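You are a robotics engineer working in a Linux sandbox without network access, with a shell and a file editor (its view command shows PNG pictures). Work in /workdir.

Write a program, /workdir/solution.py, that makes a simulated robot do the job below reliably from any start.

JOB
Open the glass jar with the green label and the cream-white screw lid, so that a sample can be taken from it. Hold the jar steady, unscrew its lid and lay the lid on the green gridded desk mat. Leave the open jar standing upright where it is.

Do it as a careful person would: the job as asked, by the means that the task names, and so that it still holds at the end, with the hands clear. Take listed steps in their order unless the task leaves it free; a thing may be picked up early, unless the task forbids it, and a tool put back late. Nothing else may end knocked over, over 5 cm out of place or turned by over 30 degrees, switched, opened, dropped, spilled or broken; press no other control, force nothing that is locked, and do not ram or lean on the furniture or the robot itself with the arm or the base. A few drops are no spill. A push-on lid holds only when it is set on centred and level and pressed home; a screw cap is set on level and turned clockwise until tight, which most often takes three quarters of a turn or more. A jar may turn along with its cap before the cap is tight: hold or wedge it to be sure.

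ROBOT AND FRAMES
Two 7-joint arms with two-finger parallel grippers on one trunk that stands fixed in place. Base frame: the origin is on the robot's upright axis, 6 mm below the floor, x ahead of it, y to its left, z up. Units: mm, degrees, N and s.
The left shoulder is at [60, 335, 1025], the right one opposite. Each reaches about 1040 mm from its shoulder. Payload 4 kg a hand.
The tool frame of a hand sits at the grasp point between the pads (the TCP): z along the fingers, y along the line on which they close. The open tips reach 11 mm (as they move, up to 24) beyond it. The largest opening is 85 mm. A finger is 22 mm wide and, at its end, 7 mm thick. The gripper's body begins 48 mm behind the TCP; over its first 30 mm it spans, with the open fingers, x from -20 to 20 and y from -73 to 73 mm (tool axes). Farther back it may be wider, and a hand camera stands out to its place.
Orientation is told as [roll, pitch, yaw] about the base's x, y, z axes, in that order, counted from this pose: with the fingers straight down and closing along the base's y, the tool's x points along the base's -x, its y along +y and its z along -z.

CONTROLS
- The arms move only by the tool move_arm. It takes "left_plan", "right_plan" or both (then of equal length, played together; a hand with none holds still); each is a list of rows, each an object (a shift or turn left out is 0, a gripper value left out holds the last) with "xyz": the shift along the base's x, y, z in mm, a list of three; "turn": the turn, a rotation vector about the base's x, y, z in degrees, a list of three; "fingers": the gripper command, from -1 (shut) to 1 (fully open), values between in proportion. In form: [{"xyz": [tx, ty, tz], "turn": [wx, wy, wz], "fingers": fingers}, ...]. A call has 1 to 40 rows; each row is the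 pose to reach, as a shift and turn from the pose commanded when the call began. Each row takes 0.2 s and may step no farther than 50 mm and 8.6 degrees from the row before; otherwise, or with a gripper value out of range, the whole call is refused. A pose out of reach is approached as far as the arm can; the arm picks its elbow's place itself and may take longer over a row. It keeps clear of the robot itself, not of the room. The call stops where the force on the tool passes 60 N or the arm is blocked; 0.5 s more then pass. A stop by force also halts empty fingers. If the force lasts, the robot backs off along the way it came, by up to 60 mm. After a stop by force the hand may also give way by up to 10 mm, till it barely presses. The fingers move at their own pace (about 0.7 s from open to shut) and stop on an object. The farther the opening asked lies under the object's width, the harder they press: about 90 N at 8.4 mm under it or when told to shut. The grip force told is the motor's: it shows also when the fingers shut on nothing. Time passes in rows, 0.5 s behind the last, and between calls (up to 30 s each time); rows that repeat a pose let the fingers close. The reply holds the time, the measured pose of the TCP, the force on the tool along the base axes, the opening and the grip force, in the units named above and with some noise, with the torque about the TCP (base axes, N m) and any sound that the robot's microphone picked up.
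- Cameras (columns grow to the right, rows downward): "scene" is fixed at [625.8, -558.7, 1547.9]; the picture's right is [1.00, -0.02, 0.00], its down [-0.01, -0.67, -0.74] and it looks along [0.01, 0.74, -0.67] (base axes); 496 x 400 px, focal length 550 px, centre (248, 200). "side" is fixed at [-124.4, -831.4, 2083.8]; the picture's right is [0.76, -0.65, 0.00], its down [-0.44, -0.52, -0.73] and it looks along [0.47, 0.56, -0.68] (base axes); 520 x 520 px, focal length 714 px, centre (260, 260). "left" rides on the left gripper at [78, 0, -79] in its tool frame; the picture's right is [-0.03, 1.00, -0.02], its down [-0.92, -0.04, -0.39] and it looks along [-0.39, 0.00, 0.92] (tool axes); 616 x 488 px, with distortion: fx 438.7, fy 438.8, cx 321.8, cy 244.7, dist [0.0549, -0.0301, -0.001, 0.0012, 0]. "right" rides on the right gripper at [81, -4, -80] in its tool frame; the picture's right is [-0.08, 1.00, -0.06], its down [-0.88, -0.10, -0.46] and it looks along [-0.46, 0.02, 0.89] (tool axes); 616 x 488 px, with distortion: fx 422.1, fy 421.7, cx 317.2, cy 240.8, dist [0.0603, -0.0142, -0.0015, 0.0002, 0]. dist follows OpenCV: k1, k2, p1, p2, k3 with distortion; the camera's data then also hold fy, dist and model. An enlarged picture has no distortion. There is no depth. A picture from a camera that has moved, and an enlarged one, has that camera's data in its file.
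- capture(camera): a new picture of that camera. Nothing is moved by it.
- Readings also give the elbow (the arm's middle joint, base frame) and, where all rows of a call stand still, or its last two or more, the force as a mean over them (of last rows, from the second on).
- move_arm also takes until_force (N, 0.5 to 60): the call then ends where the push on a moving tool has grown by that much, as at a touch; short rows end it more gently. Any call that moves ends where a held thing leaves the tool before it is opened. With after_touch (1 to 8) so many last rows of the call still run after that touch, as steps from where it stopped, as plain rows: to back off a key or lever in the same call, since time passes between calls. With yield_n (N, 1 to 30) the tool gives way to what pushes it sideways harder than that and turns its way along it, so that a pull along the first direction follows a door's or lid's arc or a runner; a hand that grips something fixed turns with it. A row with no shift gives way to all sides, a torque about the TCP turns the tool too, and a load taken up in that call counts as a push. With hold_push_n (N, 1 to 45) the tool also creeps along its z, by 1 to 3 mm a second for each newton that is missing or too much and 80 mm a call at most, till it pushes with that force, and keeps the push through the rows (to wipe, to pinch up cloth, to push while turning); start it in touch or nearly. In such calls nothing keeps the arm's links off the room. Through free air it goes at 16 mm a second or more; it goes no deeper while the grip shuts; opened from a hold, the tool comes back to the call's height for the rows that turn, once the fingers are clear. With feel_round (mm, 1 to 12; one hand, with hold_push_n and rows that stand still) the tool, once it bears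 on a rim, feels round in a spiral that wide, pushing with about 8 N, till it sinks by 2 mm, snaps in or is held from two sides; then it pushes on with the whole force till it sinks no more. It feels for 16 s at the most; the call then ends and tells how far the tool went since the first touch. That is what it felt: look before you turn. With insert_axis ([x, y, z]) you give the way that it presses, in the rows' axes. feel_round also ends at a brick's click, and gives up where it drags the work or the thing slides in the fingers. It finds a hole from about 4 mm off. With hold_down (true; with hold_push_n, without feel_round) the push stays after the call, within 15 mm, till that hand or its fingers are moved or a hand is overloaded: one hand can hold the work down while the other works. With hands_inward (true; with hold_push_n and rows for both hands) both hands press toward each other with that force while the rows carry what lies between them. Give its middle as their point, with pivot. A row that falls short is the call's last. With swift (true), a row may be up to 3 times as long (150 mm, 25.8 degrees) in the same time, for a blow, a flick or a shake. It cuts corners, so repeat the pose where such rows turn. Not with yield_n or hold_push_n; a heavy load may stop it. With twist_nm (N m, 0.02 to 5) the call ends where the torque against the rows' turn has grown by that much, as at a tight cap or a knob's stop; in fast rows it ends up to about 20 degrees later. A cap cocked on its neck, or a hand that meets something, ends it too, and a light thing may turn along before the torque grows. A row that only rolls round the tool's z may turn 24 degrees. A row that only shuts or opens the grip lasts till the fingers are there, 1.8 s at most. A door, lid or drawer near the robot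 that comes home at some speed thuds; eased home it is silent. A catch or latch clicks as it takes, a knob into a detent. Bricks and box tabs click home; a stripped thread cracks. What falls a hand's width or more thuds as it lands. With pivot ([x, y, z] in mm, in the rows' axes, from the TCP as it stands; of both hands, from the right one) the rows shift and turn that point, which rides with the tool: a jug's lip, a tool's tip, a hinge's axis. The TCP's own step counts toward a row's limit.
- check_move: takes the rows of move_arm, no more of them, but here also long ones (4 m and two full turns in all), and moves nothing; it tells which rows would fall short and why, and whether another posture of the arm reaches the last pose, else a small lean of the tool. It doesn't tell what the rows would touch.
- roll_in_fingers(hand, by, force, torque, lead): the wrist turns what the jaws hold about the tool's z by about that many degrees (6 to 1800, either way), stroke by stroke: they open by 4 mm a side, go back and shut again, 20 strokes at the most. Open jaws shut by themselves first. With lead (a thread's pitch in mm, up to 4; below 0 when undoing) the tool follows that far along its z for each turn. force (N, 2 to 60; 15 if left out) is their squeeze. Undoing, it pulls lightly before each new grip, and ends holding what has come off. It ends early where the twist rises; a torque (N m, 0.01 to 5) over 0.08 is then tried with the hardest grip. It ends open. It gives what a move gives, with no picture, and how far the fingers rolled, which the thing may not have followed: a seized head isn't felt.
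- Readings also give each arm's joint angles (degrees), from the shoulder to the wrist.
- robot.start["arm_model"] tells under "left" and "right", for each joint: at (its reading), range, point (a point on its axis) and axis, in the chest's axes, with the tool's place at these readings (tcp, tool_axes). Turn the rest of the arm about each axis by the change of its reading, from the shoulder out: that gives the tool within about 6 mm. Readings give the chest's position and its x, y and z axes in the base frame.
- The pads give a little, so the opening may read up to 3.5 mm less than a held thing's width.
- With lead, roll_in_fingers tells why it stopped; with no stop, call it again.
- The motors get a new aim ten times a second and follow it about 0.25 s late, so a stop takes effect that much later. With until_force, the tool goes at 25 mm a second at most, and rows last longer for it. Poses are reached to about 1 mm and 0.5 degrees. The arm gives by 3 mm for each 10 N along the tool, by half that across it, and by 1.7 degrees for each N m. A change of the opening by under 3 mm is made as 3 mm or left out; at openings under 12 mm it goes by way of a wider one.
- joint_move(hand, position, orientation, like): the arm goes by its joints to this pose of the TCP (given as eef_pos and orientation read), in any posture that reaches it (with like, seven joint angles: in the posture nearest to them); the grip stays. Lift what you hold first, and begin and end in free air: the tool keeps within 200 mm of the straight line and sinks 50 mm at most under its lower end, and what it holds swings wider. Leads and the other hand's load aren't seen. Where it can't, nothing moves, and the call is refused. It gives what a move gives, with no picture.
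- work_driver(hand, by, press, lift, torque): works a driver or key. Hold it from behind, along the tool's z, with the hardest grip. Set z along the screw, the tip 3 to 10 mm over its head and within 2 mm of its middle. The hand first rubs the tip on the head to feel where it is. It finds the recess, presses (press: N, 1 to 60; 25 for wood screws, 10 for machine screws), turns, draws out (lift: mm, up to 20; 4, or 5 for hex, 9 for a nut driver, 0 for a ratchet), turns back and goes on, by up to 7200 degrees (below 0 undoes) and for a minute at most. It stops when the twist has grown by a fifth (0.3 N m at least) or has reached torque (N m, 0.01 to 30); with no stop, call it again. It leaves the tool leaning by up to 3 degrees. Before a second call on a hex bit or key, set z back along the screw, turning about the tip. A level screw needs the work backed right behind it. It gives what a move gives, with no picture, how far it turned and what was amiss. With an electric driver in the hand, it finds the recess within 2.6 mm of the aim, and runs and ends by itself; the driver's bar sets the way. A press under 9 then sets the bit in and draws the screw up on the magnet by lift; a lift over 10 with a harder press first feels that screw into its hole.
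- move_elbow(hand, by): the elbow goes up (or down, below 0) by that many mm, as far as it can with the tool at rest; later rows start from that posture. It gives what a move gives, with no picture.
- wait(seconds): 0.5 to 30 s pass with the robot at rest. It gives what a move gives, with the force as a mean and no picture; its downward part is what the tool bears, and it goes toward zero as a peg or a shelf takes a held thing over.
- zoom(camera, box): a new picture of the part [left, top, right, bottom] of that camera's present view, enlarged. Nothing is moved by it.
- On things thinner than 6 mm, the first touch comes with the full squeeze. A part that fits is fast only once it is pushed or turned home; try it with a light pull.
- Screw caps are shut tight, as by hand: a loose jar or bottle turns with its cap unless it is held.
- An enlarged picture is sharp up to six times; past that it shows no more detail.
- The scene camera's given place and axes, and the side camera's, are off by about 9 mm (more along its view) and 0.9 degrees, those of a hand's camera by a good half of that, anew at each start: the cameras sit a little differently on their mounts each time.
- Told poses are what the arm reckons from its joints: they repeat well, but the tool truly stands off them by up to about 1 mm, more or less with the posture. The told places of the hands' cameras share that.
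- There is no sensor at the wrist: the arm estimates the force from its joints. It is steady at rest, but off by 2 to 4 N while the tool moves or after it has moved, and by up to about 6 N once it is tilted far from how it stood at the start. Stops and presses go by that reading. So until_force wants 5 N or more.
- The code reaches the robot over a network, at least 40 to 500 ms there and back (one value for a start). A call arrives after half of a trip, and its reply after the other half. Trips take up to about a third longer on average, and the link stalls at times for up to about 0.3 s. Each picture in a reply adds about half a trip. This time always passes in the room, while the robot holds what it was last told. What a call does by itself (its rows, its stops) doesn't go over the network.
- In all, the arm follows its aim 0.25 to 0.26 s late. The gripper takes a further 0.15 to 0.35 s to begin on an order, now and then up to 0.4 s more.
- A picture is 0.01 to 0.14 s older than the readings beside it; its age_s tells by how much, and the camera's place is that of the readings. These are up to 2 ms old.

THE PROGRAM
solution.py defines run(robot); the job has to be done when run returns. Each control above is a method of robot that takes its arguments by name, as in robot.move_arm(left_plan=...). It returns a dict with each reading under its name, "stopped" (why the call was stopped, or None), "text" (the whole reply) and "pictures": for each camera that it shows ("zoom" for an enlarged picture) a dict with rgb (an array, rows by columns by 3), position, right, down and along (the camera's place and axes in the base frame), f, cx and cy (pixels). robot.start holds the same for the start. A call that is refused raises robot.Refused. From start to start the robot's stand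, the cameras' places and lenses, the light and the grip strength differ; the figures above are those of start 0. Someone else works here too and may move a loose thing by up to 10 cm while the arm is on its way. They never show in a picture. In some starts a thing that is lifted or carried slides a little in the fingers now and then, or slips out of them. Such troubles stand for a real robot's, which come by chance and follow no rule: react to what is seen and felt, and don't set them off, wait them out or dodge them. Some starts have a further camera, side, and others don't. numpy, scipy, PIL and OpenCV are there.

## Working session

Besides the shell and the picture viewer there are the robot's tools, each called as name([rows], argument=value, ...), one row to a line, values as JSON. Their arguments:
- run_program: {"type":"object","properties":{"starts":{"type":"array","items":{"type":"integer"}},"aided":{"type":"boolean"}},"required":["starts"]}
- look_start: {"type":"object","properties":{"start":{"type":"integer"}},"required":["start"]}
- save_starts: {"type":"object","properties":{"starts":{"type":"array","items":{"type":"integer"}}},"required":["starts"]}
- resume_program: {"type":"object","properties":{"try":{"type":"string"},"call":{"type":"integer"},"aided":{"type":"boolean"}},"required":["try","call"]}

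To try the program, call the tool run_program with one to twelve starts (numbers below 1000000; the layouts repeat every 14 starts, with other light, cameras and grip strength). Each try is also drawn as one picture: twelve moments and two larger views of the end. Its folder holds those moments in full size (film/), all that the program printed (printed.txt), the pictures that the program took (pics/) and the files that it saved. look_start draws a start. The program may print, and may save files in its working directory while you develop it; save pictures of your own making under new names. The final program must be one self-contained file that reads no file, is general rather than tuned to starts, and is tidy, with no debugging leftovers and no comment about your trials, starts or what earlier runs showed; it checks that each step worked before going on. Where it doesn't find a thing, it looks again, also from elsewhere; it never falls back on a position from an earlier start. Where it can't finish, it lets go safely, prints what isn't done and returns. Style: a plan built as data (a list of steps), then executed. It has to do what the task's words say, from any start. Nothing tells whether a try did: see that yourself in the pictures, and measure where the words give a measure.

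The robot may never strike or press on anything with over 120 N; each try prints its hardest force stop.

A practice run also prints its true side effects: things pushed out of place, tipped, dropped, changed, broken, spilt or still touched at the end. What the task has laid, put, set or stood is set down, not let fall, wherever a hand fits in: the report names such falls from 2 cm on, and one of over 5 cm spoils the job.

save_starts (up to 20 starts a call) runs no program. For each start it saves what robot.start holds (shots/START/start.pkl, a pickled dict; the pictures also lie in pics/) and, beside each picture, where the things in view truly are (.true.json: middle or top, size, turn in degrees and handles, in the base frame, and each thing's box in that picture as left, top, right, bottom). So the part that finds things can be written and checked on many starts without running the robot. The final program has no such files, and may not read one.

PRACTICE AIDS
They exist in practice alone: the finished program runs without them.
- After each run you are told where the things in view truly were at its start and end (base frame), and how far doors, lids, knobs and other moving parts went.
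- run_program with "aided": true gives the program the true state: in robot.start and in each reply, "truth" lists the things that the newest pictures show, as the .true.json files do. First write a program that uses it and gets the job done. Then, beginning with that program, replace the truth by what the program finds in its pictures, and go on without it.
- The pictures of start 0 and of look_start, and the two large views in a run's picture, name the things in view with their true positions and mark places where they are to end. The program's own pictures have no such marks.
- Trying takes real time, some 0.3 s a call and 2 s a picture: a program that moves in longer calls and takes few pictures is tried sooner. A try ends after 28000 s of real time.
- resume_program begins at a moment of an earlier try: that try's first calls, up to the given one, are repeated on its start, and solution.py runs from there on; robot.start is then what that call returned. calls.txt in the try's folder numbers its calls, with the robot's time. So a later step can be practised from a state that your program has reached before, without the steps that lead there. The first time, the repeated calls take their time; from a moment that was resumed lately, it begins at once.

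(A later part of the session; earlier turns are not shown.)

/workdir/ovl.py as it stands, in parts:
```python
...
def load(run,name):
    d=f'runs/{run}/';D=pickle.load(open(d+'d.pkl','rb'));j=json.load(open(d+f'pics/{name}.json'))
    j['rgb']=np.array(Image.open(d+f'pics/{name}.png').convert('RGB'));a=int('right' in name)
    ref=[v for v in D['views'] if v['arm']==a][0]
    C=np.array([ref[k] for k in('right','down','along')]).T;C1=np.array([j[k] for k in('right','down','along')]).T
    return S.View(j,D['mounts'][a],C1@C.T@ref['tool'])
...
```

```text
truly, at the start (base frame, mm): mayonnaise jar middle [881.0, 26.0, 822.0], turned -45.0 degrees; pocket notebook middle [583.0, 288.0, 774.0], turned -37.0 degrees; pocket notebook middle [580.0, 291.0, 766.0], turned -45.0 degrees; pocket notebook middle [577.0, 293.0, 757.0], turned -53.0 degrees; key case middle [655.0, 405.0, 1182.0], turned -45.0 degrees; desk thermometer middle [677.0, 137.0, 772.0], turned -52.0 degrees; folded glasses middle [712.0, 184.0, 771.0], turned -40.0 degrees; crumpled tissue middle [711.0, 330.0, 779.0], its own corners [[649.0, 368.0, 791.0], [669.0, 372.0, 757.0], [759.0, 278.0, 776.0], [749.0, 278.0, 807.0]], 28% lying open; coiled phone lead middle [720.0, 299.0, 764.0], turned -45.0 degrees; felt pen middle [721.0, 444.0, 859.0], turned -62.0 degrees; felt pen middle [735.0, 420.0, 849.0], turned -62.0 degrees; felt pen middle [744.0, 428.0, 853.0], turned -53.0 degrees; felt pen middle [711.0, 469.0, 841.0], turned -63.0 degrees; coiled headphone lead middle [734.0, 482.0, 1135.0], turned -45.0 degrees; pin box lid middle [804.0, 254.0, 815.0], turned -45.0 degrees; felt pen middle [760.0, 435.0, 835.0], turned -62.0 degrees
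truly, at the end (base frame, mm): mayonnaise jar middle [880.0, 27.0, 822.0], turned -45.0 degrees; keyboard space key middle [933.0, 179.0, 886.0], slid to -0.0 (shut 0.0, open 2.0); lid middle [810.0, 98.0, 764.0], turned -128.0 degrees; desk thermometer middle [677.0, 137.0, 772.0], turned -52.0 degrees; keyboard x key middle [907.0, 238.0, 886.0], slid to -0.0 (shut 0.0, open 2.0); keyboard c key middle [919.0, 225.0, 886.0], slid to -0.0 (shut 0.0, open 2.0); keyboard w key middle [894.0, 251.0, 886.0], slid to -0.0 (shut 0.0, open 2.0); keyboard v key middle [932.0, 212.0, 886.0], slid to -0.0 (shut 0.0, open 2.0); folded glasses middle [712.0, 184.0, 771.0], turned -40.0 degrees; keyboard b key middle [945.0, 199.0, 886.0], slid to -0.0 (shut 0.0, open 2.0); pin box lid middle [804.0, 254.0, 815.0], turned -45.0 degrees; keyboard n key middle [958.0, 186.0, 886.0], slid to -0.0 (shut 0.0, open 2.0); keyboard s key middle [915.0, 255.0, 886.0], slid to -0.0 (shut 0.0, open 2.0); keyboard d key middle [928.0, 242.0, 886.0], slid to -0.0 (shut 0.0, open 2.0); keyboard q key middle [903.0, 268.0, 886.0], slid to -0.0 (shut 0.0, open 2.0); keyboard f key middle [941.0, 229.0, 886.0], slid to -0.0 (shut 0.0, open 2.0)
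truly, parts that move: keyboard w key slides from 0 (shut) to 2 (open) mm: -0 at the start, -0 to -0 on the way, -0 at the end; keyboard space key slides from 0 (shut) to 2 (open) mm: -0 at the start, -0 to -0 on the way, -0 at the end; keyboard x key slides from 0 (shut) to 2 (open) mm: -0 at the start, -0 to -0 on the way, -0 at the end; keyboard c key slides from 0 (shut) to 2 (open) mm: -0 at the start, -0 to -0 on the way, -0 at the end; keyboard v key slides from 0 (shut) to 2 (open) mm: -0 at the start, -0 to -0 on the way, -0 at the end; keyboard b key slides from 0 (shut) to 2 (open) mm: -0 at the start, -0 to -0 on the way, -0 at the end; keyboard n key slides from 0 (shut) to 2 (open) mm: -0 at the start, -0 to -0 on the way, -0 at the end; keyboard s key slides from 0 (shut) to 2 (open) mm: -0 at the start, -0 to -0 on the way, -0 at the end
Done: the jar stands open and its lid lies on the mat.

start 98000: the program ran to its end; ended at 249 s after 178 calls; force stops 0; side effects: none; picture: runs/056_start98000/film.png
truly, at the start (base frame, mm): mayonnaise jar middle [859.0, -45.0, 836.0], turned -49.0 degrees; key case middle [654.0, 345.0, 1194.0], turned -49.0 degrees; pocket notebook middle [575.0, 232.0, 788.0], turned -41.0 degrees; pocket notebook middle [573.0, 235.0, 778.0], turned -49.0 degrees; pocket notebook middle [570.0, 238.0, 769.0], turned -57.0 degrees; coiled headphone lead middle [738.0, 418.0, 1146.0], turned -49.0 degrees; desk thermometer middle [672.0, 64.0, 786.0], turned -39.0 degrees; folded glasses middle [699.0, 121.0, 783.0], turned -44.0 degrees; crumpled tissue middle [698.0, 271.0, 792.0], its own corners [[651.0, 327.0, 797.0], [671.0, 303.0, 772.0], [735.0, 216.0, 785.0], [708.0, 210.0, 816.0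]], 27% lying open; cord sample ring middle [550.0, 380.0, 1506.0], turned -48.0 degrees; coiled phone lead middle [713.0, 236.0, 774.0], turned -49.0 degrees
truly, at the end (base frame, mm): mayonnaise jar middle [859.0, -46.0, 836.0], turned -49.0 degrees; keyboard space key middle [919.0, 104.0, 897.0], slid to -0.0 (shut 0.0, open 2.0); desk thermometer middle [672.0, 64.0, 786.0], turned -39.0 degrees; lid middle [788.0, 40.0, 775.0], turned -126.0 degrees; keyboard x key middle [896.0, 164.0, 897.0], slid to -0.0 (shut 0.0, open 2.0); keyboard c key middle [908.0, 151.0, 897.0], slid to -0.0 (shut 0.0, open 2.0); keyboard w key middle [884.0, 178.0, 897.0], slid to -0.0 (shut 0.0, open 2.0); keyboard v key middle [920.0, 137.0, 897.0], slid to -0.0 (shut 0.0, open 2.0); keyboard b key middle [933.0, 123.0, 897.0], slid to -0.0 (shut 0.0, open 2.0); folded glasses middle [699.0, 121.0, 783.0], turned -44.0 degrees; keyboard n key middle [945.0, 110.0, 897.0], slid to -0.0 (shut 0.0, open 2.0); keyboard d key middle [918.0, 167.0, 897.0], slid to -0.0 (shut 0.0, open 2.0); keyboard s key middle [906.0, 181.0, 897.0], slid to -0.0 (shut 0.0, open 2.0); keyboard f key middle [930.0, 153.0, 897.0], slid to -0.0 (shut 0.0, open 2.0); keyboard q key middle [894.0, 194.0, 897.0], slid to -0.0 (shut 0.0, open 2.0); pin box lid middle [803.0, 194.0, 826.0], turned -34.0 degrees
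truly, parts that move: keyboard w key slides from 0 (shut) to 2 (open) mm: -0 at the start, -0 to -0 on the way, -0 at the end; keyboard x key slides from 0 (shut) to 2 (open) mm: -0 at the start, -0 to -0 on the way, -0 at the end; keyboard q key slides from 0 (shut) to 2 (open) mm: -0 at the start, -0 to -0 on the way, -0 at the end; keyboard space key slides from 0 (shut) to 2 (open) mm: -0 at the start, -0 to -0 on the way, -0 at the end; keyboard c key slides from 0 (shut) to 2 (open) mm: -0 at the start, -0 to -0 on the way, -0 at the end; keyboard v key slides from 0 (shut) to 2 (open) mm: -0 at the start, -0 to -0 on the way, -0 at the end; keyboard b key slides from 0 (shut) to 2 (open) mm: -0 at the start, -0 to -0 on the way, -0 at the end; keyboard n key slides from 0 (shut) to 2 (open) mm: -0 at the start, -0 to -0 on the way, -0 at the end
Done: the jar stands open and its lid lies on the mat.

start 99402: the program ran to its end; ended at 259 s after 158 calls; force stops 0; side effects: none; picture: runs/056_start99402/film.png
truly, at the start (base frame, mm): mayonnaise jar middle [700.0, -15.0, 804.0], turned -93.0 degrees; desk thermometer middle [650.0, 213.0, 750.0], turned -91.0 degrees; desk lamp head middle [673.0, -387.0, 1231.0], turned to -0.0 degrees (shut -70.0, open 15.0); folded glasses middle [704.0, 210.0, 750.0], turned -88.0 degrees; lid middle [700.0, -15.0, 862.0], turned -93.0 degrees; pocket notebook middle [695.0, 372.0, 751.0], turned -85.0 degrees; pocket notebook middle [695.0, 375.0, 742.0], turned -93.0 degrees; key case middle [827.0, 395.0, 1147.0], turned -93.0 degrees; pocket notebook middle [695.0, 379.0, 734.0], turned -101.0 degrees; desk lamp upper arm middle [646.0, -525.0, 1151.0], turned to -0.1 degrees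 (shut -30.0, open 30.0); pin box lid middle [815.0, 189.0, 788.0], turned -93.0 degrees; coiled phone lead middle [792.0, 279.0, 740.0], turned -93.0 degrees; colour pencil middle [615.0, -353.0, 735.0], turned 169.0 degrees; pin box middle [815.0, 189.0, 761.0], turned -93.0 degrees; keyboard w key middle [871.0, 122.0, 859.0], slid to -0.0 (shut 0.0, open 2.0); crumpled tissue middle [818.0, 306.0, 751.0], its own corners [[794.0, 372.0, 770.0], [806.0, 367.0, 734.0], [824.0, 241.0, 741.0], [828.0, 241.0, 770.0]], 28% lying open
truly, at the end (base frame, mm): mayonnaise jar middle [700.0, -14.0, 804.0], turned -94.0 degrees; computer mouse middle [710.0, -146.0, 759.0], turned -23.0 degrees; drawing tablet middle [717.0, -103.0, 736.0], turned -92.0 degrees; gridded desk mat middle [707.0, -155.0, 731.0], turned -93.0 degrees; lid middle [693.0, 96.0, 741.0], turned 158.0 degrees; keyboard scan key middle [882.0, -143.0, 859.0], slid to -0.0 (shut 0.0, open 2.0); keyboard space key middle [844.0, 47.0, 859.0], slid to -0.0 (shut 0.0, open 2.0); desk thermometer middle [650.0, 213.0, 750.0], turned -91.0 degrees; keyboard save key middle [879.0, -199.0, 859.0], slid to -0.0 (shut 0.0, open 2.0); keyboard middle [874.0, -39.0, 851.0], turned -93.0 degrees; binder clip middle [737.0, -285.0, 740.0], turned -63.0 degrees; keyboard m key middle [879.0, -33.0, 859.0], slid to -0.0 (shut 0.0, open 2.0); keyboard enter key middle [893.0, -74.0, 859.0], slid to -0.0 (shut 0.0, open 2.0); folded glasses middle [704.0, 210.0, 750.0], turned -88.0 degrees; keyboard l key middle [880.0, -15.0, 859.0], slid to -0.0 (shut 0.0, open 2.0); plug charger middle [697.0, -338.0, 743.0], turned -73.0 degrees
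truly, parts that move: desk lamp head turns from -70 (shut) to 15 (open) degrees: -0 at the start, -0 to -0 on the way, -0 at the end; desk lamp upper arm turns from -30 (shut) to 30 (open) degrees: -0.1 at the start, -0.1 to -0.1 on the way, -0.1 at the end; keyboard w key slides from 0 (shut) to 2 (open) mm: -0 at the start, -0 to -0 on the way, -0 at the end; keyboard space key slides from 0 (shut) to 2 (open) mm: -0 at the start, -0 to -0 on the way, -0 at the end; keyboard x key slides from 0 (shut) to 2 (open) mm: -0 at the start, -0 to -0 on the way, -0 at the end; keyboard c key slides from 0 (shut) to 2 (open) mm: -0 at the start, -0 to -0 on the way, -0 at the end; keyboard v key slides from 0 (shut) to 2 (open) mm: -0 at the start, -0 to -0 on the way, -0 at the end; keyboard b key slides from 0 (shut) to 2 (open) mm: -0 at the start, -0 to -0 on the way, -0 at the end
Done: the jar stands open and its lid lies on the mat.

start 100807: the program ran to its end; ended at 286 s after 193 calls; force stops 0; side effects: none; picture: runs/056_start100807/film.png
truly, at the start (base frame, mm): mayonnaise jar middle [881.0, 109.0, 904.0], turned -41.0 degrees; key case middle [606.0, 505.0, 1288.0], turned -41.0 degrees; pocket notebook middle [536.0, 371.0, 843.0], turned -33.0 degrees; pocket notebook middle [533.0, 374.0, 834.0], turned -41.0 degrees; pocket notebook middle [530.0, 377.0, 824.0], turned -49.0 degrees
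truly, at the end (base frame, mm): mayonnaise jar middle [881.0, 109.0, 904.0], turned -41.0 degrees; lid middle [881.0, 109.0, 973.0], turned -114.0 degrees; keyboard space key middle [926.0, 279.0, 965.0], slid to -0.0 (shut 0.0, open 3.0); keyboard n key middle [953.0, 289.0, 965.0], slid to -0.0 (shut 0.0, open 3.0); keyboard b key middle [938.0, 303.0, 965.0], slid to -0.0 (shut 0.0, open 3.0); keyboard v key middle [923.0, 316.0, 965.0], slid to -0.0 (shut 0.0, open 3.0); keyboard c key middle [908.0, 329.0, 965.0], slid to -0.0 (shut 0.0, open 3.0); keyboard j key middle [976.0, 295.0, 965.0], slid to -0.0 (shut 0.0, open 3.0); keyboard k key middle [991.0, 282.0, 965.0], slid to -0.0 (shut 0.0, open 3.0); keyboard h key middle [961.0, 308.0, 965.0], slid to -0.0 (shut 0.0, open 3.0); keyboard l key middle [1006.0, 269.0, 965.0], slid to -0.0 (shut 0.0, open 3.0); keyboard x key middle [893.0, 342.0, 965.0], slid to -0.0 (shut 0.0, open 3.0); keyboard middle [1023.0, 247.0, 956.0], turned -41.0 degrees; keyboard g key middle [946.0, 322.0, 965.0], slid to -0.0 (shut 0.0, open 3.0); keyboard m key middle [1021.0, 256.0, 965.0], slid to -0.0 (shut 0.0, open 3.0); keyboard f key middle [931.0, 335.0, 965.0], slid to -0.0 (shut 0.0, open 3.0)
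truly, parts that move: keyboard space key slides from 0 (shut) to 3 (open) mm: -0 at the start, -0 to -0 on the way, -0 at the end; keyboard v key slides from 0 (shut) to 3 (open) mm: -0 at the start, -0 to -0 on the way, -0 at the end; keyboard c key slides from 0 (shut) to 3 (open) mm: -0 at the start, -0 to -0 on the way, -0 at the end; keyboard b key slides from 0 (shut) to 3 (open) mm: -0 at the start, -0 to -0 on the way, -0 at the end; keyboard x key slides from 0 (shut) to 3 (open) mm: -0 at the start, -0 to -0 on the way, -0 at the end; keyboard n key slides from 0 (shut) to 3 (open) mm: -0 at the start, -0 to -0 on the way, -0 at the end; keyboard w key slides from 0 (shut) to 3 (open) mm: -0 at the start, -0 to -0 on the way, -0 at the end; keyboard f key slides from 0 (shut) to 3 (open) mm: -0 at the start, -0 to -0 on the way, -0 at the end
Could not unscrew the lid: the left hand could not get to its place.
Could not measure jar and mat: the left hand could not get to its place.
Could not measure jar and mat: the left hand could not get to its place.
Could not measure jar and mat: the left hand could not get to its place.
Could not measure jar and mat: the left hand could not get to its place.
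Could not measure jar and mat: the left hand could not get to its place.
Could not measure jar and mat: the left hand could not get to its place.
Not done: measure jar and mat; hold the jar steady; unscrew the lid; lay the lid on the mat; see that the jar stands in its place.

start 102211: the program ran to its end; ended at 235 s after 172 calls; force stops 0; side effects: none; picture: runs/056_start102211/film.png
truly, at the start (base frame, mm): mayonnaise jar middle [874.0, 38.0, 816.0], turned -44.0 degrees; key case middle [645.0, 402.0, 1164.0], turned -44.0 degrees; pocket notebook middle [587.0, 289.0, 766.0], turned -48.0 degrees; pocket notebook middle [585.0, 292.0, 758.0], turned -56.0 degrees; pocket notebook middle [583.0, 295.0, 750.0], turned -64.0 degrees; desk thermometer middle [690.0, 130.0, 765.0], turned -53.0 degrees; folded glasses middle [706.0, 187.0, 764.0], turned -39.0 degrees; coiled headphone lead middle [720.0, 479.0, 1118.0], turned -44.0 degrees; crumpled tissue middle [706.0, 329.0, 767.0], its own corners [[641.0, 359.0, 781.0], [659.0, 361.0, 750.0], [754.0, 285.0, 757.0], [756.0, 286.0, 787.0]], 28% lying open; coiled phone lead middle [710.0, 300.0, 756.0], turned -44.0 degrees; pin box lid middle [794.0, 258.0, 805.0], turned -44.0 degrees; pin box middle [794.0, 258.0, 778.0], turned -44.0 degrees; keyboard w key middle [881.0, 257.0, 875.0], slid to -0.0 (shut 0.0, open 2.0); felt pen middle [744.0, 477.0, 847.0], turned -51.0 degrees; felt pen middle [762.0, 459.0, 833.0], turned -50.0 degrees; keyboard x key middle [894.0, 245.0, 875.0], slid to -0.0 (shut 0.0, open 2.0)
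truly, at the end (base frame, mm): mayonnaise jar middle [875.0, 38.0, 816.0], turned -43.0 degrees; keyboard space key middle [921.0, 188.0, 875.0], slid to -0.0 (shut 0.0, open 2.0); desk thermometer middle [690.0, 130.0, 765.0], turned -53.0 degrees; lid middle [808.0, 108.0, 756.0], turned -107.0 degrees; keyboard x key middle [894.0, 245.0, 875.0], slid to -0.0 (shut 0.0, open 2.0); keyboard c key middle [907.0, 233.0, 875.0], slid to -0.0 (shut 0.0, open 2.0); keyboard w key middle [881.0, 257.0, 875.0], slid to -0.0 (shut 0.0, open 2.0); keyboard v key middle [920.0, 220.0, 875.0], slid to -0.0 (shut 0.0, open 2.0); keyboard b key middle [933.0, 208.0, 875.0], slid to -0.0 (shut 0.0, open 2.0); folded glasses middle [706.0, 187.0, 764.0], turned -39.0 degrees; keyboard n key middle [945.0, 196.0, 875.0], slid to -0.0 (shut 0.0, open 2.0); pin box lid middle [794.0, 258.0, 805.0], turned -44.0 degrees; keyboard s key middle [902.0, 262.0, 875.0], slid to -0.0 (shut 0.0, open 2.0); keyboard d key middle [915.0, 249.0, 875.0], slid to -0.0 (shut 0.0, open 2.0); keyboard q key middle [890.0, 274.0, 875.0], slid to -0.0 (shut 0.0, open 2.0); keyboard f key middle [928.0, 237.0, 875.0], slid to -0.0 (shut 0.0, open 2.0)
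truly, parts that move: keyboard w key slides from 0 (shut) to 2 (open) mm: -0 at the start, -0 to -0 on the way, -0 at the end; keyboard x key slides from 0 (shut) to 2 (open) mm: -0 at the start, -0 to -0 on the way, -0 at the end; keyboard q key slides from 0 (shut) to 2 (open) mm: -0 at the start, -0 to -0 on the way, -0 at the end; keyboard space key slides from 0 (shut) to 2 (open) mm: -0 at the start, -0 to -0 on the way, -0 at the end; keyboard c key slides from 0 (shut) to 2 (open) mm: -0 at the start, -0 to -0 on the way, -0 at the end; keyboard v key slides from 0 (shut) to 2 (open) mm: -0 at the start, -0 to -0 on the way, -0 at the end; keyboard b key slides from 0 (shut) to 2 (open) mm: -0 at the start, -0 to -0 on the way, -0 at the end; keyboard n key slides from 0 (shut) to 2 (open) mm: -0 at the start, -0 to -0 on the way, -0 at the end
Done: the jar stands open and its lid lies on the mat.
```

View /workdir/runs/056_start100807/film.png

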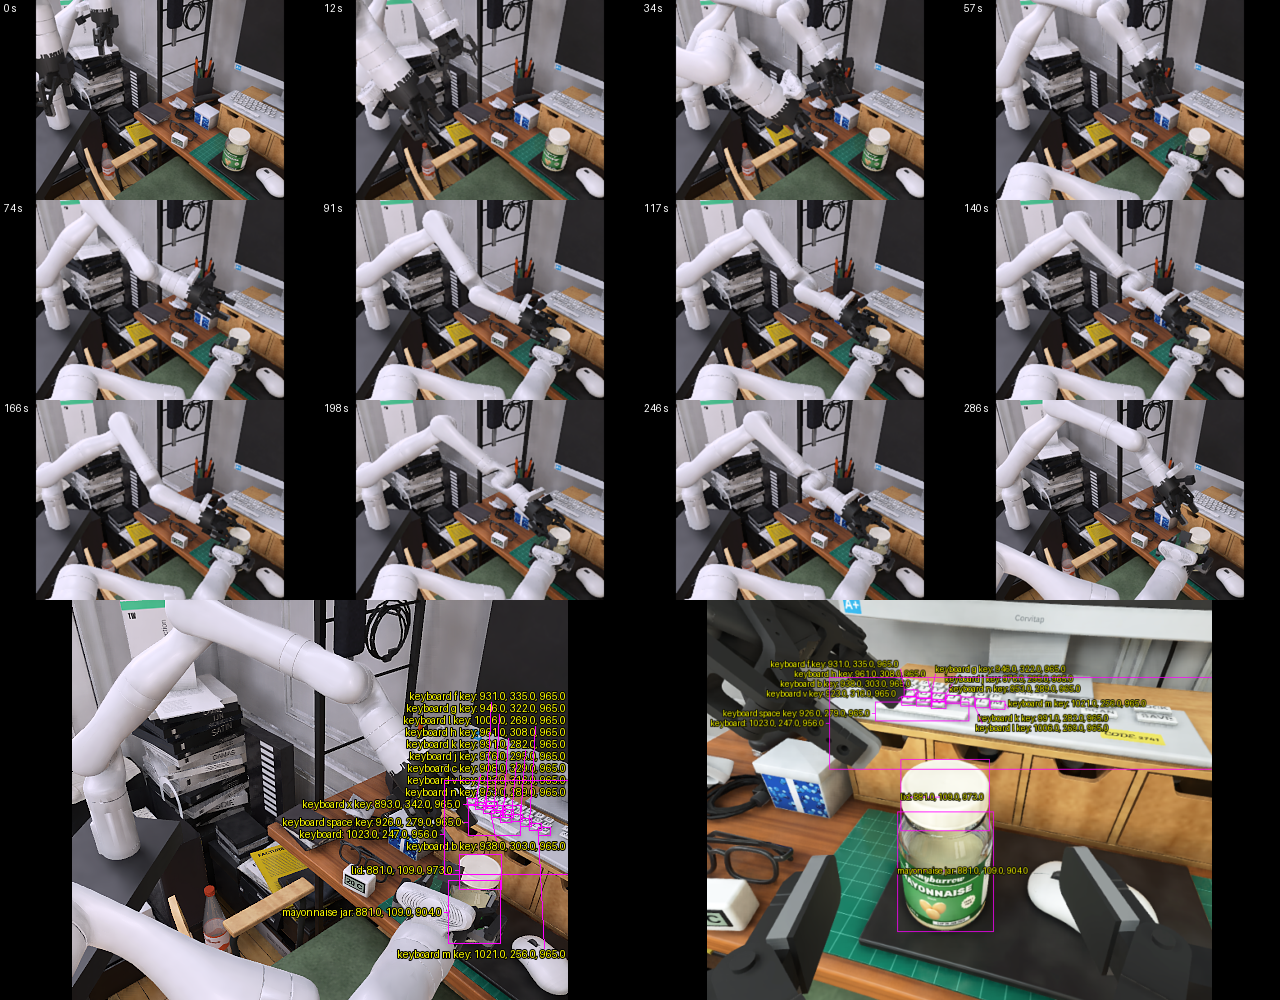

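```bash
cd /workdir; cmp solution.py final_v5.py && echo "solution is v5"; sed -n 140,193p runs/056_start100807/calls.txt | tr '\n' ';'; echo; echo; sed -n 135,195p runs/056_start93803/calls.txt | tr '\n' ';'; echo; cat src/z_debug.py; cat mk.sh; cat ed.py
```

```text
solution is v5
140 205.6 s move_arm;141 207.9 s move_elbow;142 209.2 s move_arm;143 211.3 s move_elbow;144 212.5 s move_arm;145 213.7 s move_elbow;146 215.7 s move_arm;147 218.1 s move_arm;148 219.3 s move_arm;149 220.5 s move_arm;150 221.8 s move_arm;151 223.2 s move_arm;152 225.5 s move_elbow;153 226.8 s move_arm;154 229.0 s move_elbow;155 230.3 s move_arm;156 231.4 s move_elbow;157 233.2 s move_arm;158 235.6 s move_arm;159 236.8 s move_arm;160 238.1 s move_arm;161 239.3 s move_arm;162 240.6 s move_arm;163 242.9 s move_elbow;164 244.3 s move_arm;165 246.4 s move_elbow;166 247.6 s move_arm;167 248.8 s move_elbow;168 249.6 s move_arm;169 251.4 s move_arm;170 253.8 s move_arm;171 255.0 s move_arm;172 256.4 s move_arm;173 257.6 s move_arm;174 259.0 s move_arm;175 260.4 s move_arm;176 262.8 s move_elbow;177 264.1 s move_arm;178 266.2 s move_elbow;179 267.5 s move_arm;180 268.7 s move_elbow;181 268.8 s capture;182 269.2 s capture;183 272.4 s move_arm;184 273.8 s move_arm;185 275.1 s move_arm;186 278.3 s move_arm;187 279.3 s move_arm;188 280.1 s move_arm;189 281.0 s move_arm;190 282.6 s move_arm;191 284.2 s move_arm;192 285.1 s move_arm;193 285.9 s move_arm;

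135 216.1 s move_arm;136 217.5 s move_arm;137 219.0 s move_arm;138 220.4 s move_arm;139 221.5 s move_arm;140 223.7 s move_arm;141 226.2 s move_arm;142 227.7 s move_arm;143 229.2 s move_arm;144 230.7 s move_arm;145 232.2 s move_arm;146 233.8 s move_arm;147 235.4 s move_arm;148 236.6 s move_elbow;149 238.1 s move_arm;150 238.5 s capture;151 239.1 s capture;152 242.5 s move_arm;153 243.6 s move_arm;154 245.1 s move_arm;155 248.6 s move_arm;156 251.4 s move_arm;157 256.4 s move_arm;158 258.0 s move_arm;159 259.5 s move_arm;160 262.6 s move_arm;161 264.2 s move_arm;162 267.8 s move_arm;163 270.3 s move_arm;164 272.4 s move_arm;165 273.6 s move_elbow;166 275.1 s move_arm;167 276.5 s move_arm;168 276.9 s capture;169 277.4 s capture;170 279.4 s move_arm;171 280.8 s move_arm;172 286.6 s move_arm;173 290.4 s move_arm;174 291.6 s move_arm;175 293.1 s move_arm;176 295.0 s move_arm;177 297.4 s move_arm;178 299.5 s move_arm;179 300.6 s move_arm;180 301.0 s capture;181 301.5 s capture;182 303.6 s move_arm;183 308.5 s move_arm;184 310.0 s move_arm;185 314.5 s move_arm;186 315.8 s move_arm;187 317.0 s move_arm;188 318.3 s move_arm;189 319.3 s move_arm;190 319.7 s capture;191 320.4 s capture;192 322.0 s move_arm;193 323.2 s move_arm;194 323.6 s capture;195 324.1 s capture;

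# ======== development only
import pickle, traceback
np.set_printoptions(suppress=True, precision=1, linewidth=250)
_LOG=[];_T={};_JOB=[];_N=[0]
def _log(*a): _LOG.append(' '.join(str(x) for x in a))
def _tr(n):
    t=_T.get(n)
    return None if t is None else (np.r_[t['centre'][:2],t['foot_top_z'][1]],t['size'],t['yaw'],t['tilt'])
class _Spy:
    def __init__(s,r): s.r=r;s.start=r.start;s.Refused=r.Refused
    def __getattr__(s,n):
        def f(**k):
            r=getattr(s.r,n)(**k);_N[0]+=1
            if r.get('pictures'):
                for t in r.get('truth') or []: _T[t['name']]=t
            if n=='move_arm':
                a='left' if 'left_plan' in k else 'right';o='left' if a=='right' else 'right';rows=k[a+'_plan'];g=lambda q:np.array(r[a+'_'+q])
                ex={q:v for q,v in r.items() if not q.startswith(('left_','right_','chest','left joints','right joints')) and q not in('text','truth','pictures','t','stops so far') and v}
                _log(f"#{_N[0]} {r['t']:.1f} {a[0]} n{len(rows)}",'grip %.0f'%((rows[-1]['fingers']+1)*42.5) if 'fingers' in rows[-1] else np.array(rows[-1]['xyz']),'p',g('eef_pos'),'F',g('ft_force'),'Tz',g('wrist_torque')[2],'w',f"{g('width')}/{g('grip_force'):.0f}",'q',g('joint angles').round().astype(int),'e',g('elbow').round().astype(int),'|oF',np.array(r[o+'_ft_force']),'ow',r[o+'_width'],'oz',r[o+'_eef_pos'][2],ex or '')
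            if n=='move_elbow': a=k['hand'];_log(f'#{_N[0]} ELBOW',a,r[a+'_eef_pos'],'q',np.round(r[a+'_joint angles']).astype(int),'e',np.round(r[a+'_elbow']),r['stopped'] or '')
            return r
        return f
_fit=fit_outline
def fit_outline(views,shape,outline,**free):
    s,q=_fit(views,shape,outline,**free);t=_tr('lid' if outline is lid_outline else 'mayonnaise jar')
    _log(f'  FIT#{_N[0]}',outline.__name__,list(free),s.top,np.array([2*s.radius,s.height]),'moved',s.top-shape.top,'q %.2f'%q,*(('err',s.top-t[0],*t[1:]) if t else ()));return s,q
_search=search
def search(*a,**k):
    for p,v in _search(*a,**k): _log('  SEARCH',p,'%.2f'%v);yield p,v
_init=Job.__init__
def _i(s,r): _JOB.append(s);_init(s,r)
Job.__init__=_i
def _wrap(name):
    f=getattr(Job,name)
    def g(s,*a,**k):
        r=f(s,*a,**k)
        if name=='free_headings':
            if r:_log('  HEAD',a,round(r[0]),round(r[-1]))
        elif name=='choose_spot': _log('  SPOT',r[0],'heading %.0f'%bearing(r[1][1][:,2]),'desk %.1f'%s.desk.rightward,'share',s.desk.at(s.desk.share_on_mat(s.lid.radius),r[0][None])*100,_tr('gridded desk mat'))
        else: _log('  '+name,r)
        return r
    setattr(Job,name,g)
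for _n in('free_headings','choose_spot','lid_gives','touch_down','pull_lid'): _wrap(_n)
_fi=Failure.__init__
def _f(s,*a): _log('  FAILURE',*a);Exception.__init__(s,*a)
Failure.__init__=_f
_run=run
def run(robot):
    try: _run(_Spy(robot))
    except Exception: print(traceback.format_exc()[-900:])
    j=_JOB[0];_log('mounts',j.errors.ravel().round(2).tolist())
    open('log.txt','w').write('\n'.join(_LOG)+'\n')
    pickle.dump(dict(mounts=j.errors,truth=_T,views=[dict(rgb=v.rgb,position=v.told_position,right=v.told_axes[:,0],down=v.told_axes[:,1],along=v.told_axes[:,2],f=v.focal[0],fy=v.focal[1],cx=v.centre[0]+.5,cy=v.centre[1]+.5,dist=v.distortion,leverage=v.leverage,arm=int(np.shares_memory(v.errors,j.errors[1]))) for v in j.views]),open('d.pkl','wb'))
cd /workdir; cat src/[a-y]_*.py > final.py; cat final.py src/z_debug.py > solution.py; python -c "import solution"
class Ed:
    def __init__(s,p): s.p='src/'+p;s.s=open(s.p).read()
    def __enter__(s): return s
    def __call__(s,a,b):
        assert s.s.count(a)==1,(s.s.count(a),a)
        s.s=s.s.replace(a,b)
    def between(s,a,b,new):
        i=s.s.index(a);j=s.s.index(b,i);s.s=s.s[:i]+new+s.s[j:]
    def __exit__(s,t,*a):
        if t is None: open(s.p,'w').write(s.s)
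```

```bash
cd /workdir && cat > solution.py <<'E'
def run(robot):
    r = robot.start
    print(r["stopped"])
    print(r["text"][:1600].replace("\n", "; "))
E
```

```text
(no output)
```

resume_program(try="056_start100807", call=183)

```text
start 100807: the program ran to its end; ended at 272 s after 0 calls; force stops 0; side effects: mayonnaise jar is still touched; picture: runs/057_start100807/film.png
truly, at the start (base frame, mm): mayonnaise jar middle [881.0, 109.0, 904.0], turned -41.0 degrees; key case middle [606.0, 505.0, 1288.0], turned -41.0 degrees; pocket notebook middle [536.0, 371.0, 843.0], turned -33.0 degrees; pocket notebook middle [533.0, 374.0, 834.0], turned -41.0 degrees; pocket notebook middle [530.0, 377.0, 824.0], turned -49.0 degrees
truly, at the end (base frame, mm): mayonnaise jar middle [881.0, 110.0, 904.0], turned -41.0 degrees; lid middle [881.0, 110.0, 973.0], turned -114.0 degrees; drawing tablet middle [970.0, 66.0, 827.0], turned -40.0 degrees; computer mouse middle [999.0, 32.0, 853.0], turned 29.0 degrees; keyboard space key middle [926.0, 279.0, 965.0], slid to -0.0 (shut 0.0, open 3.0); gridded desk mat middle [1011.0, 19.0, 821.0], turned -41.0 degrees; keyboard n key middle [953.0, 289.0, 965.0], slid to -0.0 (shut 0.0, open 3.0); keyboard b key middle [938.0, 303.0, 965.0], slid to -0.0 (shut 0.0, open 3.0); keyboard middle [1023.0, 247.0, 956.0], turned -41.0 degrees; keyboard l key middle [1006.0, 269.0, 965.0], slid to -0.0 (shut 0.0, open 3.0); keyboard m key middle [1021.0, 256.0, 965.0], slid to -0.0 (shut 0.0, open 3.0); keyboard k key middle [991.0, 282.0, 965.0], slid to -0.0 (shut 0.0, open 3.0); keyboard j key middle [976.0, 295.0, 965.0], slid to -0.0 (shut 0.0, open 3.0); keyboard v key middle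 [923.0, 316.0, 965.0], slid to -0.0 (shut 0.0, open 3.0); keyboard h key middle [961.0, 308.0, 965.0], slid to -0.0 (shut 0.0, open 3.0); keyboard c key middle [908.0, 329.0, 965.0], slid to -0.0 (shut 0.0, open 3.0)
truly, parts that move: keyboard space key slides from 0 (shut) to 3 (open) mm: -0 at the start, -0 to -0 on the way, -0 at the end; keyboard v key slides from 0 (shut) to 3 (open) mm: -0 at the start, -0 to -0 on the way, -0 at the end; keyboard c key slides from 0 (shut) to 3 (open) mm: -0 at the start, -0 to -0 on the way, -0 at the end; keyboard b key slides from 0 (shut) to 3 (open) mm: -0 at the start, -0 to -0 on the way, -0 at the end; keyboard x key slides from 0 (shut) to 3 (open) mm: -0 at the start, -0 to -0 on the way, -0 at the end; keyboard n key slides from 0 (shut) to 3 (open) mm: -0 at the start, -0 to -0 on the way, -0 at the end; keyboard w key slides from 0 (shut) to 3 (open) mm: -0 at the start, -0 to -0 on the way, -0 at the end; keyboard f key slides from 0 (shut) to 3 (open) mm: -0 at the start, -0 to -0 on the way, -0 at the end
None
t: 272.4; left_eef_pos: [877.5, 114.6, 984.0]; left_orientation: [1.9, 47.0, 145.8]; left_ft_force: [-3.2, 0.0, -1.7]; left_wrist_torque: [-0.19, -0.51, 0.22]; left_width: 82.8; left_grip_force: 0.1; left_joint angles: [175.2, -55.2, 153.8, 52.5, 174.7, -34.2, -144.4]; left_elbow: [403.9, 341.2, 1267.0]; left hand out of reach, approached as far as the arm can: row 8 (row 8: joint 1, 5 at its end (1 is at the shoulder); short by 3.0 mm and 7.0 degrees); right_eef_pos: [876.6, 98.6, 918.8]; right_orientation: [-0.5, 78.1, -113.0]; right_ft_force: [0.0, -3.1, -1.4]; right_wrist_torque: [0.31, -0.1, 0.17]; right_width: 81.6; right_grip_force: 38.3; right_joint angles: [10.2, 82.9, -8.9, 25.4, -79.6, 51.7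, 103.5]; right_elbow: [471.8, -260.9, 1077.9]; left joints allow a turn about the tool's z of: [320.0, -30.0]; chest position: [0.1, -0.0, 1024.7]; chest axes: [[1.0, 0.0, 0.0], [0.0, 1.0, 0.0], [0.0, 0.0, 1.0]]
```

resume_program(try="056_start100807", call=187)

```text
start 100807: the program ran to its end; ended at 279 s after 0 calls; force stops 0; side effects: none; picture: runs/058_start100807/film.png
truly, at the start (base frame, mm): mayonnaise jar middle [881.0, 109.0, 904.0], turned -41.0 degrees; key case middle [606.0, 505.0, 1288.0], turned -41.0 degrees; pocket notebook middle [536.0, 371.0, 843.0], turned -33.0 degrees; pocket notebook middle [533.0, 374.0, 834.0], turned -41.0 degrees; pocket notebook middle [530.0, 377.0, 824.0], turned -49.0 degrees
truly, at the end (base frame, mm): mayonnaise jar middle [881.0, 109.0, 904.0], turned -41.0 degrees; lid middle [881.0, 109.0, 973.0], turned -114.0 degrees; keyboard space key middle [926.0, 279.0, 965.0], slid to -0.0 (shut 0.0, open 3.0); keyboard n key middle [953.0, 289.0, 965.0], slid to -0.0 (shut 0.0, open 3.0); keyboard b key middle [938.0, 303.0, 965.0], slid to -0.0 (shut 0.0, open 3.0); keyboard middle [1023.0, 247.0, 956.0], turned -41.0 degrees; keyboard l key middle [1006.0, 269.0, 965.0], slid to -0.0 (shut 0.0, open 3.0); keyboard k key middle [991.0, 282.0, 965.0], slid to -0.0 (shut 0.0, open 3.0); keyboard v key middle [923.0, 316.0, 965.0], slid to -0.0 (shut 0.0, open 3.0); keyboard m key middle [1021.0, 256.0, 965.0], slid to -0.0 (shut 0.0, open 3.0); keyboard j key middle [976.0, 295.0, 965.0], slid to -0.0 (shut 0.0, open 3.0); keyboard h key middle [961.0, 308.0, 965.0], slid to -0.0 (shut 0.0, open 3.0); keyboard c key middle [908.0, 329.0, 965.0], slid to -0.0 (shut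 0.0, open 3.0); drawing tablet middle [970.0, 66.0, 827.0], turned -40.0 degrees; keyboard g key middle [946.0, 322.0, 965.0], slid to -0.0 (shut 0.0, open 3.0); computer mouse middle [999.0, 32.0, 853.0], turned 29.0 degrees
truly, parts that move: keyboard space key slides from 0 (shut) to 3 (open) mm: -0 at the start, -0 to -0 on the way, -0 at the end; keyboard n key slides from 0 (shut) to 3 (open) mm: -0 at the start, -0 to -0 on the way, -0 at the end; keyboard b key slides from 0 (shut) to 3 (open) mm: -0 at the start, -0 to -0 on the way, -0 at the end; keyboard l key slides from 0 (shut) to 3 (open) mm: -0 at the start, -0 to -0 on the way, -0 at the end; keyboard m key slides from 0 (shut) to 3 (open) mm: -0 at the start, -0 to -0 on the way, -0 at the end; keyboard k key slides from 0 (shut) to 3 (open) mm: -0 at the start, -0 to -0 on the way, -0 at the end; keyboard j key slides from 0 (shut) to 3 (open) mm: -0 at the start, -0 to -0 on the way, -0 at the end; keyboard v key slides from 0 (shut) to 3 (open) mm: -0 at the start, -0 to -0 on the way, -0 at the end
None
t: 279.3; left_eef_pos: [867.3, 116.8, 1023.0]; left_orientation: [2.4, 47.3, 148.2]; left_ft_force: [-2.4, 1.1, -2.2]; left_wrist_torque: [-0.35, -0.35, 0.01]; left_width: 82.8; left_grip_force: 0.1; left_joint angles: [175.8, -50.9, 155.8, 53.7, 173.8, -35.7, -147.8]; left_elbow: [384.9, 336.2, 1292.0]; left hand out of reach, approached as far as the arm can: row 1 (row 1: joint 1, 5 at its end (1 is at the shoulder); short by 18.0 mm and 4.0 degrees); right_eef_pos: [827.4, -18.6, 1037.7]; right_orientation: [-0.6, 78.1, -113.1]; right_ft_force: [0.5, -1.9, -0.7]; right_wrist_torque: [0.12, -0.02, 0.22]; right_width: 85.2; right_grip_force: 0.1; right_joint angles: [-1.2, 61.1, -10.2, 53.8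, -81.2, 57.7, 111.2]; right_elbow: [427.8, -342.9, 1228.9]; left joints allow a turn about the tool's z of: [320.0, -20.0]; chest position: [0.1, -0.0, 1024.7]; chest axes: [[1.0, 0.0, 0.0], [0.0, 1.0, 0.0], [0.0, 0.0, 1.0]]
```

resume_program(try="056_start93803", call=157)

```text
start 93803: the program ran to its end; ended at 257 s after 0 calls; force stops 0; side effects: mayonnaise jar is still touched; picture: runs/059_start93803/film.png
truly, at the start (base frame, mm): mayonnaise jar middle [903.0, -14.0, 819.0], turned -49.0 degrees; key case middle [700.0, 375.0, 1176.0], turned -49.0 degrees; pocket notebook middle [623.0, 272.0, 771.0], turned -36.0 degrees; pocket notebook middle [620.0, 275.0, 762.0], turned -44.0 degrees; pocket notebook middle [618.0, 278.0, 753.0], turned -52.0 degrees; desk thermometer middle [699.0, 118.0, 770.0], turned -36.0 degrees; coiled headphone lead middle [783.0, 447.0, 1129.0], turned -49.0 degrees
truly, at the end (base frame, mm): mayonnaise jar middle [903.0, -14.0, 819.0], turned -48.0 degrees; lid middle [840.0, 64.0, 764.0], turned -121.0 degrees; drawing tablet middle [978.0, -64.0, 756.0], turned -48.0 degrees; folded glasses middle [744.0, 151.0, 768.0], turned -44.0 degrees; computer mouse middle [1002.0, -98.0, 778.0], turned 22.0 degrees; pin box lid middle [840.0, 216.0, 814.0], turned -49.0 degrees; pin box middle [840.0, 216.0, 784.0], turned -49.0 degrees; desk thermometer middle [699.0, 118.0, 770.0], turned -36.0 degrees; keyboard space key middle [963.0, 134.0, 881.0], slid to -0.0 (shut 0.0, open 2.0); gridded desk mat middle [1010.0, -111.0, 750.0], turned -49.0 degrees; keyboard c key middle [953.0, 181.0, 881.0], slid to -0.0 (shut 0.0, open 2.0); keyboard v key middle [965.0, 167.0, 881.0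], slid to -0.0 (shut 0.0, open 2.0); keyboard x key middle [941.0, 195.0, 881.0], slid to -0.0 (shut 0.0, open 2.0); keyboard b key middle [977.0, 154.0, 881.0], slid to -0.0 (shut 0.0, open 2.0); keyboard w key middle [929.0, 208.0, 881.0], slid to -0.0 (shut 0.0, open 2.0); keyboard n key middle [989.0, 140.0, 881.0], slid to -0.0 (shut 0.0, open 2.0)
truly, parts that move: keyboard space key slides from 0 (shut) to 2 (open) mm: -0 at the start, -0 to -0 on the way, -0 at the end; keyboard c key slides from 0 (shut) to 2 (open) mm: -0 at the start, -0 to -0 on the way, -0 at the end; keyboard x key slides from 0 (shut) to 2 (open) mm: -0 at the start, -0 to -0 on the way, -0 at the end; keyboard v key slides from 0 (shut) to 2 (open) mm: -0 at the start, -0 to -0 on the way, -0 at the end; keyboard w key slides from 0 (shut) to 2 (open) mm: -0 at the start, -0 to -0 on the way, -0 at the end; keyboard b key slides from 0 (shut) to 2 (open) mm: -0 at the start, -0 to -0 on the way, -0 at the end; keyboard n key slides from 0 (shut) to 2 (open) mm: -0 at the start, -0 to -0 on the way, -0 at the end; keyboard d key slides from 0 (shut) to 2 (open) mm: -0 at the start, -0 to -0 on the way, -0 at the end
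stopped in row 4 (left hand): the held thing left the tool; the commanded pose is now the measured one
t: 256.4; left_eef_pos: [837.0, 69.3, 807.9]; left_orientation: [-0.2, 42.0, 155.8]; left_ft_force: [-0.3, 2.8, -0.7]; left_wrist_torque: [-0.14, -0.03, -0.17]; left_width: 59.1; left_grip_force: 0.1; left_joint angles: [35.0, 65.3, 40.4, 68.7, 92.8, -31.2, -114.0]; left_elbow: [379.0, 114.9, 1197.1]; right_eef_pos: [895.8, -25.1, 832.4]; right_orientation: [-0.1, 78.0, -120.3]; right_ft_force: [0.2, 0.5, 1.5]; right_wrist_torque: [-0.79, -0.09, 0.13]; right_width: 82.1; right_grip_force: 84.0; right_joint angles: [0.4, 85.3, -11.3, 37.3, -87.5, 51.0, 121.4]; right_elbow: [479.2, -332.3, 1061.1]; left joints allow a turn about the tool's z of: [340.0, -60.0]; chest position: [0.1, -0.0, 1024.7]; chest axes: [[1.0, 0.0, -0.0001], [0.0, 1.0, 0.0], [0.0001, 0.0, 1.0]]; stopped in row 4 (left hand): the held thing left the tool; the commanded pose is now the measured one
```

```bash
cd /workdir && sh mk.sh && cat lg.sh && python - <<'E'
import pickle,glob
for p in sorted(glob.glob('shots/*/start.pkl'), key=lambda s:int(s.split('/')[1])):
    d=pickle.load(open(p,'rb'))
    print(p.split('/')[1], [round(a) for a in d['left_joint angles']], [round(a) for a in d['right_joint angles']])
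m=d['arm_model']
print({k:m['left'][k] for k in m['left']})
print(m['right']['range'])
E
```

```text
# lines of a run's log between call numbers a and b
awk -v a=$2 -v b=$3 '/^#/{n=substr($1,2)+0} n>=a && n<=b' runs/$1/log.txt | grep -v "^mounts" | tr -s ' ' | sed -E 's/ q \[[^|]*\|oF/ oF/; s/\(array.*//; s/_outline \[[^]]*\]//; s/stopped in row/row/; s/; the comm.*//' | cut -c1-200
0 [-5, 13, -35, 79, 7, 90, 151] [-7, 16, -41, 83, 10, 85, 146]
1 [-5, 10, -30, 89, 5, 82, 155] [-34, 33, -75, 84, 32, 87, 140]
2 [-10, 29, -46, 76, 21, 82, 145] [-16, 19, -55, 84, 16, 85, 141]
3 [-26, 18, -64, 86, 16, 86, 142] [-8, 15, -41, 80, 10, 89, 148]
4 [6, 24, -37, 81, 14, 80, 137] [-29, 22, -55, 83, 18, 85, 155]
5 [-2, 14, -33, 80, 8, 88, 149] [-6, 31, -44, 76, 21, 81, 143]
6 [-28, 35, -67, 89, 33, 78, 138] [-13, 13, -42, 89, 8, 82, 151]
7 [-23, 15, -57, 78, 12, 93, 147] [17, 8, -22, 80, 3, 92, 142]
8 [-29, 39, -76, 86, 38, 84, 132] [-4, 18, -41, 79, 12, 88, 144]
9 [-11, 28, -44, 79, 19, 81, 148] [-22, 25, -51, 82, 19, 82, 151]
10 [-7, 12, -36, 83, 7, 87, 151] [-9, 14, -42, 79, 9, 91, 149]
11 [-10, 29, -45, 77, 20, 82, 145] [-2, 19, -40, 83, 12, 82, 142]
12 [26, 4, -6, 74, 0, 102, 148] [28, 1, -1, 79, 0, 100, 150]
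13 [-16, 22, -57, 88, 19, 80, 137] [-13, 30, -50, 78, 23, 82, 144]
14 [2, 16, -32, 77, 8, 89, 147] [-25, 16, -59, 83, 14, 88, 146]
15 [-19, 26, -49, 83, 19, 80, 150] [-31, 38, -73, 91, 37, 79, 134]
16 [-31, 40, -82, 81, 39, 92, 132] [-4, 18, -40, 83, 11, 83, 144]
17 [-5, 14, -35, 88, 8, 80, 150] [-12, 12, -41, 83, 8, 88, 152]
18 [-6, 18, -43, 79, 12, 88, 144] [-8, 15, -41, 84, 10, 84, 148]
19 [2, 14, -27, 86, 6, 82, 151] [-20, 34, -61, 82, 29, 81, 139]
{'at': [2.16, 13.57, -26.6, 86.39, 6.1, 81.47, 150.95], 'range': [[-175.0, 175.0], [-126.0, 126.0], [-175.0, 175.0], [2.0, 145.0], [-175.0, 175.0], [-117.0, 117.0], [-175.0, 175.0]], 'point': [[60.0, 330.0, -128.4], [60.2, 335.4, 0.0], [109.8, 339.9, 204.5], [156.1, 332.4, 409.7], [333.4, 226.8, 379.5], [424.9, 175.8, 363.8], [424.8, 175.7, 196.3]], 'axis': [[0.0, 0.0, -1.0], [0.0378, 0.9993, 0.0], [0.2345, -0.0089, 0.9721], [0.4688, 0.877, -0.1051], [0.8647, -0.4799, -0.1482], [0.4853, 0.8744, 0.0001], [0.0001, 0.0, -1.0]], 'slides': [False, False, False, False, False, False, False], 'tcp': [424.8, 175.7, 54.3], 'tool_axes': [[-1.0, -0.0004, -0.0001], [-0.0004, 1.0, 0.0], [0.0001, 0.0, -1.0]]}
[[-175.0, 175.0], [-126.0, 126.0], [-175.0, 175.0], [2.0, 145.0], [-175.0, 175.0], [-117.0, 117.0], [-175.0, 175.0]]
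```

run_program(starts=[100807], aided=true)

```text
start 100807: the program ran to its end; ended at 289 s after 196 calls; force stops 0; side effects: none; picture: runs/060_start100807/film.png
truly, at the start (base frame, mm): mayonnaise jar middle [881.0, 109.0, 904.0], turned -41.0 degrees; key case middle [606.0, 505.0, 1288.0], turned -41.0 degrees; pocket notebook middle [536.0, 371.0, 843.0], turned -33.0 degrees; pocket notebook middle [533.0, 374.0, 834.0], turned -41.0 degrees; pocket notebook middle [530.0, 377.0, 824.0], turned -49.0 degrees
truly, at the end (base frame, mm): mayonnaise jar middle [881.0, 109.0, 904.0], turned -40.0 degrees; lid middle [881.0, 109.0, 973.0], turned -117.0 degrees; keyboard space key middle [926.0, 279.0, 965.0], slid to -0.0 (shut 0.0, open 3.0); keyboard n key middle [953.0, 289.0, 965.0], slid to -0.0 (shut 0.0, open 3.0); keyboard b key middle [938.0, 303.0, 965.0], slid to -0.0 (shut 0.0, open 3.0); keyboard v key middle [923.0, 316.0, 965.0], slid to -0.0 (shut 0.0, open 3.0); keyboard c key middle [908.0, 329.0, 965.0], slid to -0.0 (shut 0.0, open 3.0); keyboard j key middle [976.0, 295.0, 965.0], slid to -0.0 (shut 0.0, open 3.0); keyboard k key middle [991.0, 282.0, 965.0], slid to -0.0 (shut 0.0, open 3.0); keyboard h key middle [961.0, 308.0, 965.0], slid to -0.0 (shut 0.0, open 3.0); keyboard l key middle [1006.0, 269.0, 965.0], slid to -0.0 (shut 0.0, open 3.0); keyboard x key middle [893.0, 342.0, 965.0], slid to -0.0 (shut 0.0, open 3.0); keyboard g key middle [946.0, 322.0, 965.0], slid to -0.0 (shut 0.0, open 3.0); keyboard middle [1023.0, 247.0, 956.0], turned -41.0 degrees; keyboard m key middle [1021.0, 256.0, 965.0], slid to -0.0 (shut 0.0, open 3.0); keyboard f key middle [931.0, 335.0, 965.0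], slid to -0.0 (shut 0.0, open 3.0)
truly, parts that move: keyboard space key slides from 0 (shut) to 3 (open) mm: -0 at the start, -0 to -0 on the way, -0 at the end; keyboard v key slides from 0 (shut) to 3 (open) mm: -0 at the start, -0 to -0 on the way, -0 at the end; keyboard c key slides from 0 (shut) to 3 (open) mm: -0 at the start, -0 to -0 on the way, -0 at the end; keyboard b key slides from 0 (shut) to 3 (open) mm: -0 at the start, -0 to -0 on the way, -0 at the end; keyboard x key slides from 0 (shut) to 3 (open) mm: -0 at the start, -0 to -0 on the way, -0 at the end; keyboard n key slides from 0 (shut) to 3 (open) mm: -0 at the start, -0 to -0 on the way, -0 at the end; keyboard w key slides from 0 (shut) to 3 (open) mm: -0 at the start, -0 to -0 on the way, -0 at the end; keyboard f key slides from 0 (shut) to 3 (open) mm: -0 at the start, -0 to -0 on the way, -0 at the end
Could not unscrew the lid: the left hand could not get to its place.
Could not measure jar and mat: the left hand could not get to its place.
Could not measure jar and mat: the left hand could not get to its place.
Could not measure jar and mat: the left hand could not get to its place.
Could not measure jar and mat: the left hand could not get to its place.
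Could not measure jar and mat: the left hand could not get to its place.
Could not measure jar and mat: the left hand could not get to its place.
Not done: measure jar and mat; hold the jar steady; unscrew the lid; lay the lid on the mat; see that the jar stands in its place.
```

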